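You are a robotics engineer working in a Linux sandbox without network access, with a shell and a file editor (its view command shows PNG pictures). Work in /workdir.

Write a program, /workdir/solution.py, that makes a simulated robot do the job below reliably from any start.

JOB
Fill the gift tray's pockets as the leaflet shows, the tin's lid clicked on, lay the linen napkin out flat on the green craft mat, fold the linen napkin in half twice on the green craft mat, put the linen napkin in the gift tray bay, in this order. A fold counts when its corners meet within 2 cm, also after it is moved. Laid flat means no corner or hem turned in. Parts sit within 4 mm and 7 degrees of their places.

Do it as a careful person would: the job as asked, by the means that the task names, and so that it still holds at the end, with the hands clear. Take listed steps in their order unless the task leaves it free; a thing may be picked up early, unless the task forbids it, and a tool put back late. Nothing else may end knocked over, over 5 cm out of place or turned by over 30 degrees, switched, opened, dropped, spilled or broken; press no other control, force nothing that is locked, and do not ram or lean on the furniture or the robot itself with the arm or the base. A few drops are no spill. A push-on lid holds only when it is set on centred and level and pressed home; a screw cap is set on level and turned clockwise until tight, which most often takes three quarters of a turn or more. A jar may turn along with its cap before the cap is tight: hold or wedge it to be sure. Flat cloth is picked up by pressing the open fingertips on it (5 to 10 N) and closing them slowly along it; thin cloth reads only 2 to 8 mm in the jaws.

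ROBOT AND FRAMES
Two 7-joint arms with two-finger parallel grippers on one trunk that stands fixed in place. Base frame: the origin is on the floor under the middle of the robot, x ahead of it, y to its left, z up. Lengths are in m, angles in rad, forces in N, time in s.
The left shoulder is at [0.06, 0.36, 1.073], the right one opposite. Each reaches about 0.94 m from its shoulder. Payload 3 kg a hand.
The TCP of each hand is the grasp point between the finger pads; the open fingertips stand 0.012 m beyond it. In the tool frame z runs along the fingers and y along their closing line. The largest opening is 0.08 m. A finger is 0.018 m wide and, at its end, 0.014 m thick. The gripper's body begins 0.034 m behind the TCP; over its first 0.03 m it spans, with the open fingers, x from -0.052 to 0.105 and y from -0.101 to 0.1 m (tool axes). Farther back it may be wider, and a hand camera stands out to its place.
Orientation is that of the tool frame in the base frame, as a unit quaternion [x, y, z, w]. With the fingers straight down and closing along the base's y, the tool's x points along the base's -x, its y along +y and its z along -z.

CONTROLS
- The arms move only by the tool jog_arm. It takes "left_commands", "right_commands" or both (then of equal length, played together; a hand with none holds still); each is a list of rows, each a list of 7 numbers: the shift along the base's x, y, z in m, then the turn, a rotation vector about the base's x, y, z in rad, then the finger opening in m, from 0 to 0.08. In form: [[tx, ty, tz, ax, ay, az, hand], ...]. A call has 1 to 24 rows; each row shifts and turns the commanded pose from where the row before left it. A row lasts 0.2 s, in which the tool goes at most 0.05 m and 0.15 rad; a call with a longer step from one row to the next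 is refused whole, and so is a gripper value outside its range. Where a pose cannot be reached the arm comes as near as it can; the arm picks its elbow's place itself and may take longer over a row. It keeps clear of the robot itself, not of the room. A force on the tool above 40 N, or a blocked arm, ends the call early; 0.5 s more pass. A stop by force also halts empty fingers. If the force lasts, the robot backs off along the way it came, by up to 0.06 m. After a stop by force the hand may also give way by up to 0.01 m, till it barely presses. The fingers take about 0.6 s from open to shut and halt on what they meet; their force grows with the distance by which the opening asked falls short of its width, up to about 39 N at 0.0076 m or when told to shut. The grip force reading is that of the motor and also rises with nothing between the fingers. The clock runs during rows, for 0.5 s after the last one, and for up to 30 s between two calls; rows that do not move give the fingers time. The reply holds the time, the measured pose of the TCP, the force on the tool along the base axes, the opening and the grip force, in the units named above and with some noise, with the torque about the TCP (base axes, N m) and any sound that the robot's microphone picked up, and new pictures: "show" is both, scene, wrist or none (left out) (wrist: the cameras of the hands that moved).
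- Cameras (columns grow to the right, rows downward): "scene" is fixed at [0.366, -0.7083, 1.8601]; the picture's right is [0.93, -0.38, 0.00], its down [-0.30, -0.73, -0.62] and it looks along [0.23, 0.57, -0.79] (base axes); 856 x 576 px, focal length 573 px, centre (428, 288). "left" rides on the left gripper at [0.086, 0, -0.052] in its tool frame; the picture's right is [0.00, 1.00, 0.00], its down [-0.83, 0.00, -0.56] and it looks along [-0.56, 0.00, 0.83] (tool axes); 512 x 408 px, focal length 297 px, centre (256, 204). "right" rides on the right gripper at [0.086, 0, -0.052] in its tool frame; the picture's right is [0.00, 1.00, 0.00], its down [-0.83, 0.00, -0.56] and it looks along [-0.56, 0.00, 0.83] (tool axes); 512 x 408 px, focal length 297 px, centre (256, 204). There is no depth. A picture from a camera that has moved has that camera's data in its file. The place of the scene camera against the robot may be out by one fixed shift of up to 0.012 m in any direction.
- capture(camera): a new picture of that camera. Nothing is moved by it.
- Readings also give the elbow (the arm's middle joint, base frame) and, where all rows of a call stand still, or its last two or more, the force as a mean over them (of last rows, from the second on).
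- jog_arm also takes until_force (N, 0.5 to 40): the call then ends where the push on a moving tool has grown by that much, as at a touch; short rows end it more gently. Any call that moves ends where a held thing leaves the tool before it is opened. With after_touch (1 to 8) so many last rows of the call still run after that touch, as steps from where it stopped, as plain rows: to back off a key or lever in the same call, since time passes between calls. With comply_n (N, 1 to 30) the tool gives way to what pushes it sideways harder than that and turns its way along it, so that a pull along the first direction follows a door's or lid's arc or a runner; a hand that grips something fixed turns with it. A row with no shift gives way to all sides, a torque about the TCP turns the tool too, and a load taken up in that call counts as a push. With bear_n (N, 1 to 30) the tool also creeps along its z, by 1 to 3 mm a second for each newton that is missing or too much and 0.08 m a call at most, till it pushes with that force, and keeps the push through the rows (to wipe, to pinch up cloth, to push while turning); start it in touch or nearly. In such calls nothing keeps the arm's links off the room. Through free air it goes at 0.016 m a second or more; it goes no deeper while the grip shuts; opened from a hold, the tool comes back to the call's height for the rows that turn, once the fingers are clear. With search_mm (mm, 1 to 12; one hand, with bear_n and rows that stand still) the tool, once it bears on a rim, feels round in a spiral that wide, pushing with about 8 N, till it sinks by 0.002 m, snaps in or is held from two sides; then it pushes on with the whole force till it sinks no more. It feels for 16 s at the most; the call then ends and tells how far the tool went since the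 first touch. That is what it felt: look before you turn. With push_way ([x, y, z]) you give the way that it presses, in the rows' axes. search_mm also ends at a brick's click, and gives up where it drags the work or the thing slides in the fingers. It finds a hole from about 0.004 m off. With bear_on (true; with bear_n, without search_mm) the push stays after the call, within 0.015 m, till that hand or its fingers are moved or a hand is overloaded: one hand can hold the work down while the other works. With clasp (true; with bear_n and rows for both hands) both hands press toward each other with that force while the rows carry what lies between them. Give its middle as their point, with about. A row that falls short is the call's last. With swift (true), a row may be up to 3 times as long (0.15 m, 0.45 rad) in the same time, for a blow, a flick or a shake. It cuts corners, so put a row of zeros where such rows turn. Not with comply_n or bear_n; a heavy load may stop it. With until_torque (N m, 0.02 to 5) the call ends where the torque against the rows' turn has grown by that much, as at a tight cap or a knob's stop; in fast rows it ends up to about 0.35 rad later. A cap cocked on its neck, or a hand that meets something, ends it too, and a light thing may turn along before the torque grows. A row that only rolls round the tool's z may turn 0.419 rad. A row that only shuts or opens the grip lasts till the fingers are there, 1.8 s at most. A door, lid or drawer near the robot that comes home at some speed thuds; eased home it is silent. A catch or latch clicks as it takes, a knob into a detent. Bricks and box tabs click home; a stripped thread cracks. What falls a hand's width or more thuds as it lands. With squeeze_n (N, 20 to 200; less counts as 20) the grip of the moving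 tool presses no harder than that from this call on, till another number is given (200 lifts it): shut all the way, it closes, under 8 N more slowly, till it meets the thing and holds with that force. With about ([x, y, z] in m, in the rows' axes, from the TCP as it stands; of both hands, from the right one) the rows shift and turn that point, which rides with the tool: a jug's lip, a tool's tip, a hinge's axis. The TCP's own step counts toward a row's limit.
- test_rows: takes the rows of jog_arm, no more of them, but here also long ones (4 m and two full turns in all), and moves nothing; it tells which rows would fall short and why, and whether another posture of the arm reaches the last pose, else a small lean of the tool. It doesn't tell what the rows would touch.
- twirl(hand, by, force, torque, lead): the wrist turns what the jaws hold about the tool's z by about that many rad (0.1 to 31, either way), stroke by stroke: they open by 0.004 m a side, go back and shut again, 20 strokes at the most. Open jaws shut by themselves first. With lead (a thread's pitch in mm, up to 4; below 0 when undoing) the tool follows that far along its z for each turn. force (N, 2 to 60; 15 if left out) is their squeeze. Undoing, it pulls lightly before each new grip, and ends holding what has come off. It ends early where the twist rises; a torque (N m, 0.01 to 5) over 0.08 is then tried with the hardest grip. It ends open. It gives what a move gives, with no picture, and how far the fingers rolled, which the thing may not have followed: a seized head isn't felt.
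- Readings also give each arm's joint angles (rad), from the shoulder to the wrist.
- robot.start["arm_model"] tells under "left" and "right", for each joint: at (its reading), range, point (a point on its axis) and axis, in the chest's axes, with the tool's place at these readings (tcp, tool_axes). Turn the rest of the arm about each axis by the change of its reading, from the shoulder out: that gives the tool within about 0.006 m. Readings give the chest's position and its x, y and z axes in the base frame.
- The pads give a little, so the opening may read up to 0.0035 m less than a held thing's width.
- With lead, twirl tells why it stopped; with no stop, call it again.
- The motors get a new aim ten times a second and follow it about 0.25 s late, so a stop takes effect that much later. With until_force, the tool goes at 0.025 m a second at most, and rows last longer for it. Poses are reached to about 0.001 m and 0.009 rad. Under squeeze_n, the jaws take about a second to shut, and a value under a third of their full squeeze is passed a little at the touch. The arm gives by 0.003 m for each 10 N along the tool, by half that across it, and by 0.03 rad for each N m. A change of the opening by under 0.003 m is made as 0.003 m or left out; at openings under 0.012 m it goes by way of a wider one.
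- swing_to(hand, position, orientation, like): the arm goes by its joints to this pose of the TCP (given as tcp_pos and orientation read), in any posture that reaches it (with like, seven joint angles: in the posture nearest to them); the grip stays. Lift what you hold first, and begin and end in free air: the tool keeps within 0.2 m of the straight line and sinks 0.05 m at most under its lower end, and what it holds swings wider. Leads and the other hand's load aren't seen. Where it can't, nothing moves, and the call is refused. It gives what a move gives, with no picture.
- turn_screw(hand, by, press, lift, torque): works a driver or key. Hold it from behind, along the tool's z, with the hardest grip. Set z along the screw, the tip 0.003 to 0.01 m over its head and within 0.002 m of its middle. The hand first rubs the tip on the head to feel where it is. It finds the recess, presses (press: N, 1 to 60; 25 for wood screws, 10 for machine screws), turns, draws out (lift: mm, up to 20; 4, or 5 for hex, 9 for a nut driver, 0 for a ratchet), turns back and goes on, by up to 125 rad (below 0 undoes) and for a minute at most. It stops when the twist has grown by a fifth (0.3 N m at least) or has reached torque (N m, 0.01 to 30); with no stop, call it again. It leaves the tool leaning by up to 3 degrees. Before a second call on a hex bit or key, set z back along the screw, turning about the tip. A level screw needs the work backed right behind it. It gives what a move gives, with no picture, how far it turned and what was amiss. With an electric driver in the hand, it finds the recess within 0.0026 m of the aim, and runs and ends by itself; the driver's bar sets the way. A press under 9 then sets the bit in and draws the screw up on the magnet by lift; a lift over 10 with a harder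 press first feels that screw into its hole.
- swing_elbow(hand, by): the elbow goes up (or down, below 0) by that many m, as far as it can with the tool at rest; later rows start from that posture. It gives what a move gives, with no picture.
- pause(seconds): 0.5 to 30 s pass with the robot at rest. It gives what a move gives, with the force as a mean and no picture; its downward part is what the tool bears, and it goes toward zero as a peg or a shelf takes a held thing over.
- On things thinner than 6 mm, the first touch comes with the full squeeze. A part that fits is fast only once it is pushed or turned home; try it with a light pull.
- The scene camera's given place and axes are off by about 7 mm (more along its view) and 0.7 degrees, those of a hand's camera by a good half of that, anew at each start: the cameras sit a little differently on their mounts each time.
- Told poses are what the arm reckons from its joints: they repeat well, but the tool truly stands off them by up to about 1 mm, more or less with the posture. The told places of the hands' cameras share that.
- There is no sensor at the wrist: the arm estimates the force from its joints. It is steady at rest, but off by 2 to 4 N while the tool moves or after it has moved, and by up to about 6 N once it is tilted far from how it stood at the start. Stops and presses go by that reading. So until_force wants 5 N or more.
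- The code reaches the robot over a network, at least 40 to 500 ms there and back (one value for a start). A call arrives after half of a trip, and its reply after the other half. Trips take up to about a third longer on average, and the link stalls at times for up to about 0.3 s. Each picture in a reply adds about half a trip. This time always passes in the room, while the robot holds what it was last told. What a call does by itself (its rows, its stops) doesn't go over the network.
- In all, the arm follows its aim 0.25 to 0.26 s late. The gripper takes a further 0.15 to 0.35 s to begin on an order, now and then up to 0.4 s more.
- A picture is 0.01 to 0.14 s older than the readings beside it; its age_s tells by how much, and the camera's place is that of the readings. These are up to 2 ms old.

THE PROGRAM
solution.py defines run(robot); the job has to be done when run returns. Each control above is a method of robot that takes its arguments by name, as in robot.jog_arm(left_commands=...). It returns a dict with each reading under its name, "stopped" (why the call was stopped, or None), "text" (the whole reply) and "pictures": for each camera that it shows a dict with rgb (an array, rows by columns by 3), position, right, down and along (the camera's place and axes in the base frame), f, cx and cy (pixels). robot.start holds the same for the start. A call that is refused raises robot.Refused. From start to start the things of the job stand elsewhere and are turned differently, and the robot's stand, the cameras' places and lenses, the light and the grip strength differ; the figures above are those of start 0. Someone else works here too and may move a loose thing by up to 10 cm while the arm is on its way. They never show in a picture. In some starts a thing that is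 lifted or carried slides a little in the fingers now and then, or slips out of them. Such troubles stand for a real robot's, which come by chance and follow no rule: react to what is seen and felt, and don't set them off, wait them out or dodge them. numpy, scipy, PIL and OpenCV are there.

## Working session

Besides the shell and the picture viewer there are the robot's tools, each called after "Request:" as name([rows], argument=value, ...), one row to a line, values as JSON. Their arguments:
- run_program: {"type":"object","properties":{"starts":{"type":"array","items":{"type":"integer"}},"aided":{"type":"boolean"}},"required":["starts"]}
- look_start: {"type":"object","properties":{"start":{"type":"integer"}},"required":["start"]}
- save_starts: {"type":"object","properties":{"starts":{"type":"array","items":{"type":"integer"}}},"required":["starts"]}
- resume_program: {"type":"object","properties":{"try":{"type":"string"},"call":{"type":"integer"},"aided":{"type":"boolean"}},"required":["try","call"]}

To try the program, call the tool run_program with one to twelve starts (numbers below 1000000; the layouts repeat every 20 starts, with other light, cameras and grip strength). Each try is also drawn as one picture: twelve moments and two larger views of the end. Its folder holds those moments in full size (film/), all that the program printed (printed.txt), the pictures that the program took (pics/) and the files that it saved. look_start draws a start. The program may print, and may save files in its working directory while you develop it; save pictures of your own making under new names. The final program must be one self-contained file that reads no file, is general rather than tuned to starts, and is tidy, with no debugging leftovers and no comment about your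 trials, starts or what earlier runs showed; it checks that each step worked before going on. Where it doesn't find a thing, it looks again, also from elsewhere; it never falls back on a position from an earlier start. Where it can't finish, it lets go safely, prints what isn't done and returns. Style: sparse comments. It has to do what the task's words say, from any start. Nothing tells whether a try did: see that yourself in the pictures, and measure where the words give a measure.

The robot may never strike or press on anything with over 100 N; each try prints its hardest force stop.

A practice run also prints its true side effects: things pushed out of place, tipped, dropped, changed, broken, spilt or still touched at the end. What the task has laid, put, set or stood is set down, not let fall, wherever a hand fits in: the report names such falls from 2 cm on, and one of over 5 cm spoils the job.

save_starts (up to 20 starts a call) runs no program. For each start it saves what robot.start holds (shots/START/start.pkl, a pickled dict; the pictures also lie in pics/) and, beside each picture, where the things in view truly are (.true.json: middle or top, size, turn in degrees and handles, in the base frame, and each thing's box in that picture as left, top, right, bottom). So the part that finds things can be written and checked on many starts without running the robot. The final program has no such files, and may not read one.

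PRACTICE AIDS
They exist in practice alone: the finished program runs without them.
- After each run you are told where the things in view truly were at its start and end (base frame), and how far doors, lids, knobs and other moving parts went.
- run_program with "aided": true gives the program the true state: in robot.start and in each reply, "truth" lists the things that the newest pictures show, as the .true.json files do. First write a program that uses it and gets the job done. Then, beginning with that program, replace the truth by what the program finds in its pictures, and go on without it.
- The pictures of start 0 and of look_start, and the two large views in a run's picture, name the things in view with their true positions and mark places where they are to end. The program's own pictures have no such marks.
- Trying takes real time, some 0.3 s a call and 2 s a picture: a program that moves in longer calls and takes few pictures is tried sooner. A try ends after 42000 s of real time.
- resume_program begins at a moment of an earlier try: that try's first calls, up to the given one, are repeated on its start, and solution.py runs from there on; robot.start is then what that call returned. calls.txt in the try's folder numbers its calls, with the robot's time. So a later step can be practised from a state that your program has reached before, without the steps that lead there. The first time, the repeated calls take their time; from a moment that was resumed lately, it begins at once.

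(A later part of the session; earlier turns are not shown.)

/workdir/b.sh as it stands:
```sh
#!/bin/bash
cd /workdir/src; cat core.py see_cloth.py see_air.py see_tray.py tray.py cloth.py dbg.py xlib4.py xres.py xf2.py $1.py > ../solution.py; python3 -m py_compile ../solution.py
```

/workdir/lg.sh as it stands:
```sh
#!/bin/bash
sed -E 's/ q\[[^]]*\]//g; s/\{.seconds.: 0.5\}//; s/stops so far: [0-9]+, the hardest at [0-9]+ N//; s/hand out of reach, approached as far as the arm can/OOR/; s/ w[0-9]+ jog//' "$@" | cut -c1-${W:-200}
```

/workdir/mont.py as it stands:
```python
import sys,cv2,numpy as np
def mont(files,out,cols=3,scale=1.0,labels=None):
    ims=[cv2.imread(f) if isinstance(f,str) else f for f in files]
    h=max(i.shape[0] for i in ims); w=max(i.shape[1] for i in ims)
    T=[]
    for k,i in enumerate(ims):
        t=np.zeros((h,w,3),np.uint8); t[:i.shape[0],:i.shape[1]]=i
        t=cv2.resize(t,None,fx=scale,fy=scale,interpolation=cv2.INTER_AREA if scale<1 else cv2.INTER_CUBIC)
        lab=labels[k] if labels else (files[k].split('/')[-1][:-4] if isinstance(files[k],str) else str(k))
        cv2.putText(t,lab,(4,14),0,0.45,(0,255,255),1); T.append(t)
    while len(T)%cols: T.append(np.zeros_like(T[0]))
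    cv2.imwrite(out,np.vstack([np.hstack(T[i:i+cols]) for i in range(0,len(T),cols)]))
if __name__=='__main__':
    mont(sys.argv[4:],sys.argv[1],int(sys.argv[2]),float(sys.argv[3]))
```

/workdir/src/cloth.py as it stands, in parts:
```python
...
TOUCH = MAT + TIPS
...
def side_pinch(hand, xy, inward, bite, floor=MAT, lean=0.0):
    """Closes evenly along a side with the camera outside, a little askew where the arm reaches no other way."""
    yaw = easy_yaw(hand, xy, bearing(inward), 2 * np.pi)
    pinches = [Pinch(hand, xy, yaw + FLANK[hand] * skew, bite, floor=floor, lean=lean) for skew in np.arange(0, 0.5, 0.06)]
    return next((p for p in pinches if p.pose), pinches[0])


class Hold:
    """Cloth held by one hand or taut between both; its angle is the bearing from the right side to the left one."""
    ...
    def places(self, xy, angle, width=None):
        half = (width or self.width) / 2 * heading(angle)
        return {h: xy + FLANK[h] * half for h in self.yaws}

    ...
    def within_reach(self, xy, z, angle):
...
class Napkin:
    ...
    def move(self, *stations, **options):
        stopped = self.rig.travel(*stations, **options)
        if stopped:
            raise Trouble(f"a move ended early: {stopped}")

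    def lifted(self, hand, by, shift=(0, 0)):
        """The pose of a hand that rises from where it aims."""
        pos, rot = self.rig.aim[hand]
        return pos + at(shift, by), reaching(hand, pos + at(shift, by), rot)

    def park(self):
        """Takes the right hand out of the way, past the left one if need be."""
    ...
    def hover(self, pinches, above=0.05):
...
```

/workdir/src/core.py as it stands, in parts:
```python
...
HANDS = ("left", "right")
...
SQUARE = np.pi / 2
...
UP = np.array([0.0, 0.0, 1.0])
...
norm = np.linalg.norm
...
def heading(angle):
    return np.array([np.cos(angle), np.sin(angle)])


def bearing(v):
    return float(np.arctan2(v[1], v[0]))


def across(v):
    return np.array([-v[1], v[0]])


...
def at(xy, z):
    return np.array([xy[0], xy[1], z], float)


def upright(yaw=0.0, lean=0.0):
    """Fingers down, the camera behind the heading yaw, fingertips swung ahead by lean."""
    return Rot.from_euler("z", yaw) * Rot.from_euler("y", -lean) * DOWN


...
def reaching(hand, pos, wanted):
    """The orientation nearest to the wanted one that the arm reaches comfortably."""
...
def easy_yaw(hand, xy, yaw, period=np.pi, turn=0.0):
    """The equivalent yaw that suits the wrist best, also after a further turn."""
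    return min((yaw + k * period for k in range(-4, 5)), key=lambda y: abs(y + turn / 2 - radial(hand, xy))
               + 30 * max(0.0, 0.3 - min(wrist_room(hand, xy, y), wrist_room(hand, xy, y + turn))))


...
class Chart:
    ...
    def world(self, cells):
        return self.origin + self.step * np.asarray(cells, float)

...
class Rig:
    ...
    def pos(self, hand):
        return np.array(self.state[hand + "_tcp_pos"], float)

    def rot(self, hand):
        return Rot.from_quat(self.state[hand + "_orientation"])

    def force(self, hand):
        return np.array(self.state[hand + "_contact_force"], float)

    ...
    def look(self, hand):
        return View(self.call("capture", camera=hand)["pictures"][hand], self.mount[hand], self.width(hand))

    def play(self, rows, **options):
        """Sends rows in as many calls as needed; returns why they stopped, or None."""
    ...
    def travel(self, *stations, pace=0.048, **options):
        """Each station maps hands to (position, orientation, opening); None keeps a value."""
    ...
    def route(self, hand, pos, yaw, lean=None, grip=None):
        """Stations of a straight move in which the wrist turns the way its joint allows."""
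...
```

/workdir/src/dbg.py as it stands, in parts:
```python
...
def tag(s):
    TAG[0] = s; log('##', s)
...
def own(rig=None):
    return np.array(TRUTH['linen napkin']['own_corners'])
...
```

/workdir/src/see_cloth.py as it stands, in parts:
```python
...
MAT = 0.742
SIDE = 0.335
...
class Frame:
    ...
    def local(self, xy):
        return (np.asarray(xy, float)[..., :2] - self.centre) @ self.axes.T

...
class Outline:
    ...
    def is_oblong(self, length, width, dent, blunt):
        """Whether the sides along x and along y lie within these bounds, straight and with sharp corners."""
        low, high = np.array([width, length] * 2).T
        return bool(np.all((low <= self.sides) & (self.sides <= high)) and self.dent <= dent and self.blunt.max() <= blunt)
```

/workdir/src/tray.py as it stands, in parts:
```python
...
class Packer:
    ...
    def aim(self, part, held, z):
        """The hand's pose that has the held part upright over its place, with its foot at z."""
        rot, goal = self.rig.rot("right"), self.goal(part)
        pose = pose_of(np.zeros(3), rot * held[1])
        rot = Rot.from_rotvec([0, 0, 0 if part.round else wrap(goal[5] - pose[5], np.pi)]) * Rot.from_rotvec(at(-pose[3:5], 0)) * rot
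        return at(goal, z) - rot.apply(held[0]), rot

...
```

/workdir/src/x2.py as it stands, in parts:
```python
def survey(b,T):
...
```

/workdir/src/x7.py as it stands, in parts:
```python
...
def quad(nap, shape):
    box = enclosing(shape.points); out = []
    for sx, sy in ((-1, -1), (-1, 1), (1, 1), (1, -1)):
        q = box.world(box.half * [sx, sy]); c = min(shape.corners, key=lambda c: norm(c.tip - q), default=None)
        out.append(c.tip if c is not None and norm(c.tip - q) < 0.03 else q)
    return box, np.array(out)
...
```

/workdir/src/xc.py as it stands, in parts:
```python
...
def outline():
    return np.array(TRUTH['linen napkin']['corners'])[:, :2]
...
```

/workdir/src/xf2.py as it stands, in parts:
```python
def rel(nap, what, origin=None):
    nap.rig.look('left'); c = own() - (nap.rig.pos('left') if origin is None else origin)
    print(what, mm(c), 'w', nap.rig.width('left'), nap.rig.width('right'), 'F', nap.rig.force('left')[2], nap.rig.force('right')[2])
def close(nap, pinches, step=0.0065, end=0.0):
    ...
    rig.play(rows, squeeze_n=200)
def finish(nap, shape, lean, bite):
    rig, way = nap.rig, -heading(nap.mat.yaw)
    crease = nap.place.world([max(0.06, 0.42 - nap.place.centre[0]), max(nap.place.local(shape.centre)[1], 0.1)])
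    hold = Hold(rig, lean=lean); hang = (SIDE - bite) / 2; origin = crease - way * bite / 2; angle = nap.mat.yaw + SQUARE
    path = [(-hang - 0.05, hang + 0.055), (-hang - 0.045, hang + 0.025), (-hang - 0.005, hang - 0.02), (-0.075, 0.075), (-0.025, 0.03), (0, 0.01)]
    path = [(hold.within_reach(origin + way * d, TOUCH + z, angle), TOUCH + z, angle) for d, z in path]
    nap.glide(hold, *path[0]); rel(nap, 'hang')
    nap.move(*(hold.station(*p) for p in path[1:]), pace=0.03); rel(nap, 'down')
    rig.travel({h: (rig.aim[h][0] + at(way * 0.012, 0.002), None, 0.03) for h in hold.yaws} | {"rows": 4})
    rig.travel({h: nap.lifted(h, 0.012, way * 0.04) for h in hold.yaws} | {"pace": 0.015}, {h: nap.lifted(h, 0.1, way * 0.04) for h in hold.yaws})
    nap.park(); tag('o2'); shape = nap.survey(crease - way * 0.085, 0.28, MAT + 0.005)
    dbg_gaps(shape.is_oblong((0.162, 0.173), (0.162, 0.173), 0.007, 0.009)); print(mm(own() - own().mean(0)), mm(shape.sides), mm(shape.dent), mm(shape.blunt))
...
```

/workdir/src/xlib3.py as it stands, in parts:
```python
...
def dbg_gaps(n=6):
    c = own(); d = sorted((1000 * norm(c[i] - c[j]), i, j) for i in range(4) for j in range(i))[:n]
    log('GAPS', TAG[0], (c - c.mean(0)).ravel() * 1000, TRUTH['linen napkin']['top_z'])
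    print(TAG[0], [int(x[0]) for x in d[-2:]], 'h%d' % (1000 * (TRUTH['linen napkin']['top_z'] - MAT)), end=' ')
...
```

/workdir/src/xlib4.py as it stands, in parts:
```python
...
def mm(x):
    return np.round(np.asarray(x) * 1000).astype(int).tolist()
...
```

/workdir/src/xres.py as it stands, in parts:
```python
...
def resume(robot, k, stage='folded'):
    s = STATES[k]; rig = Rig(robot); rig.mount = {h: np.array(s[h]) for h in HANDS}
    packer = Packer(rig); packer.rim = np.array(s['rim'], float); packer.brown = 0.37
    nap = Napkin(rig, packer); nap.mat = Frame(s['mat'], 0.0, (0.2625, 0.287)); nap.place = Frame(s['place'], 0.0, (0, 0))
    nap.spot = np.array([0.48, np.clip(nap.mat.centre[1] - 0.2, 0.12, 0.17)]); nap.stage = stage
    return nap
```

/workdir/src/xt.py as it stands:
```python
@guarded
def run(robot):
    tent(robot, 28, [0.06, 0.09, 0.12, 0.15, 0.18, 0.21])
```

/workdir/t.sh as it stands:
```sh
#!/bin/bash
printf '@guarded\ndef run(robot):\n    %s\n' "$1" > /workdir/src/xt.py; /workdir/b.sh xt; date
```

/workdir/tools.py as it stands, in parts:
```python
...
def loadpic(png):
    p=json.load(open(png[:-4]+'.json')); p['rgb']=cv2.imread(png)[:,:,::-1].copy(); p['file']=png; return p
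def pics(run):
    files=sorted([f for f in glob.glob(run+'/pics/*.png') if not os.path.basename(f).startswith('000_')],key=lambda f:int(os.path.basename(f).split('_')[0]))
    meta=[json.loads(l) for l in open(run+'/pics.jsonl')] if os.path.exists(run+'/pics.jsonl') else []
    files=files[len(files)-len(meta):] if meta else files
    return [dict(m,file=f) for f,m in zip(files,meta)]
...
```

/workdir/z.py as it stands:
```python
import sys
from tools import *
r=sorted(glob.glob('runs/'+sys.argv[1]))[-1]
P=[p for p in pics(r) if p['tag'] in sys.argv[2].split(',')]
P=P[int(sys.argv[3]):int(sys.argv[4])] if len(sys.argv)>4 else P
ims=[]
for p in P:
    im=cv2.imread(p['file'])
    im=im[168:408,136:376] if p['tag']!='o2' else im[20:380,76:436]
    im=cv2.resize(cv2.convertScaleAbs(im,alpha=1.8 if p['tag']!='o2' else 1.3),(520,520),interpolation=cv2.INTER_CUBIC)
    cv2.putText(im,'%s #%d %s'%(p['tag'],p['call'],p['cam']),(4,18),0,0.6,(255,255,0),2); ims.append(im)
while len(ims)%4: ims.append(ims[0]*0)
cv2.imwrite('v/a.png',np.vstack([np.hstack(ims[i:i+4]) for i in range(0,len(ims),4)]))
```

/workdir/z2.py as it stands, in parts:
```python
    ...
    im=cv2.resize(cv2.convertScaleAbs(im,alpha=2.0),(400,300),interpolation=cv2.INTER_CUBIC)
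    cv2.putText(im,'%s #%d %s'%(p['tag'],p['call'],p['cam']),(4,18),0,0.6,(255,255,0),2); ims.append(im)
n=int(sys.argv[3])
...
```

```bash
cd /workdir; python3 - <<'E'
from tools import *
P=[p for p in pics(glob.glob('runs/045_*')[0]) if p['tag']=='F2']
A=[];B=[]
for p in P:
    im=cv2.imread(p['file'])
    if p['cam']=='left': A.append(cv2.resize(cv2.convertScaleAbs(im[168:408,136:376],alpha=1.7),(380,380),interpolation=cv2.INTER_CUBIC))
    else:
        q=loadpic(p['file']); d=np.array([0.607,0.21,0.8])-q['position']; u=int(d@q['right']/(d@q['along'])*q['f']+q['cx']); v=int(d@q['down']/(d@q['along'])*q['f']+q['cy'])
        B.append(cv2.resize(cv2.convertScaleAbs(im[v-80:v+80,u-80:u+80],alpha=1.4),(380,380),interpolation=cv2.INTER_CUBIC))
cv2.imwrite('v/a.png',np.vstack([np.hstack(A),np.hstack(B)]))
E
```

```text
(no output)
```

View /workdir/v/a.png

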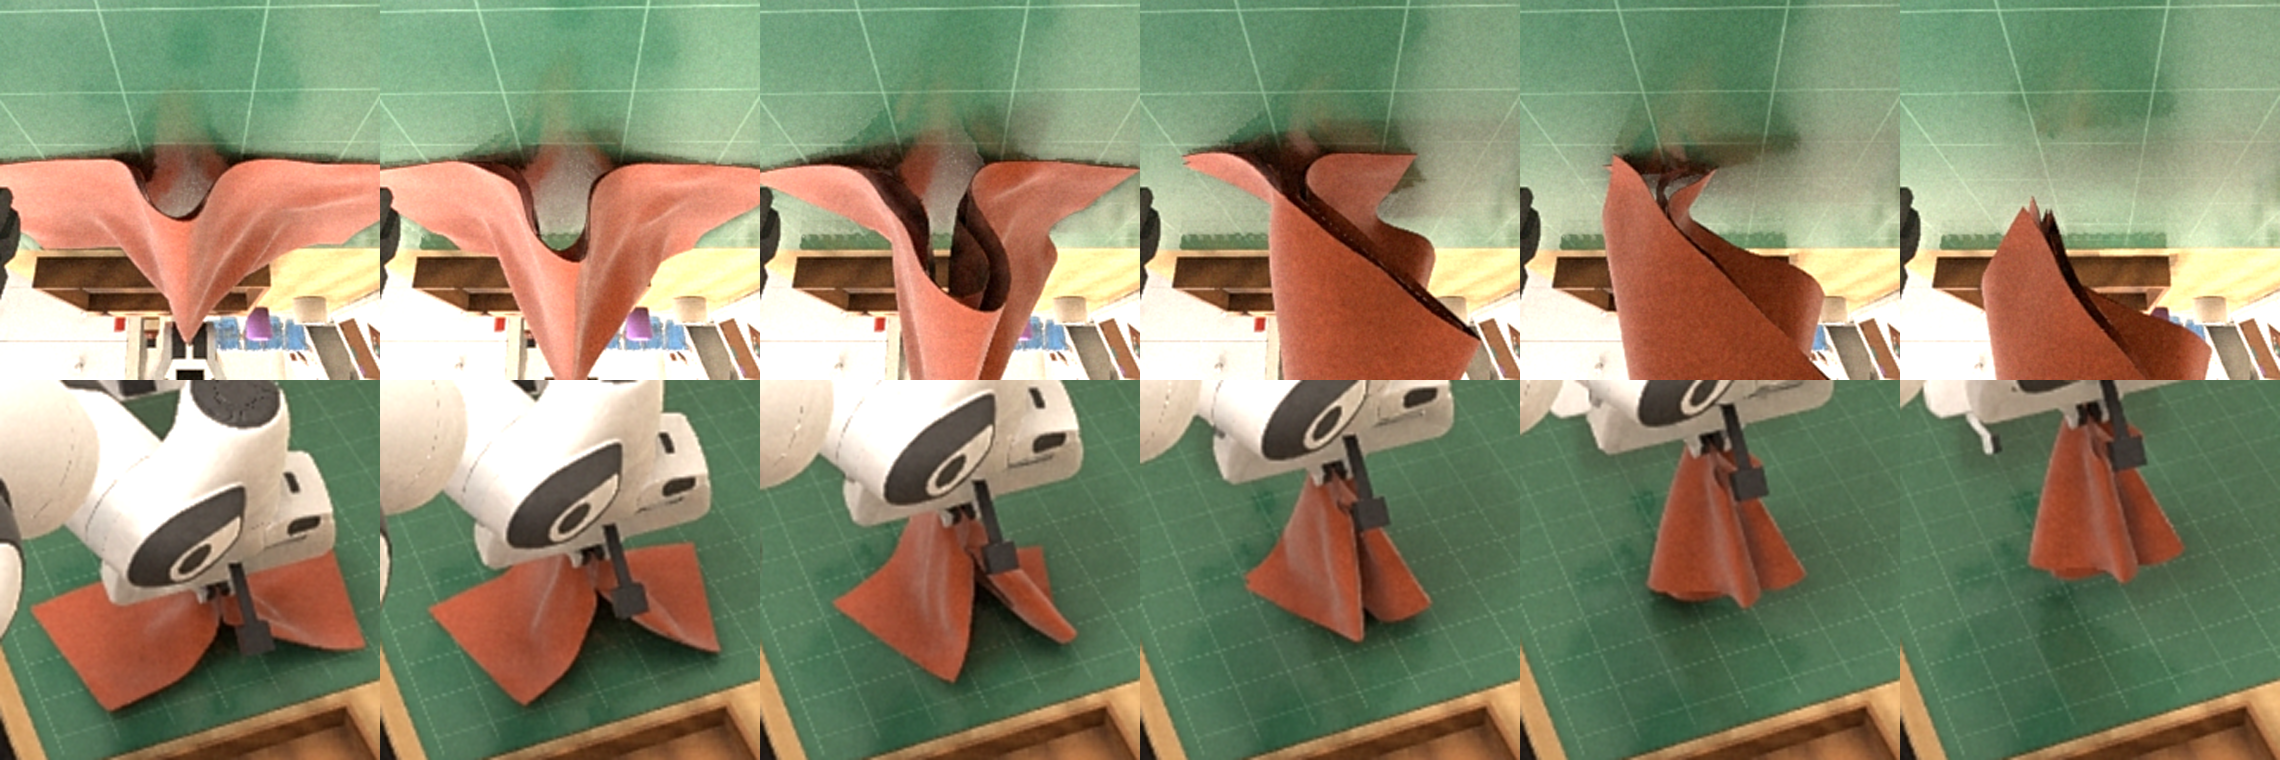

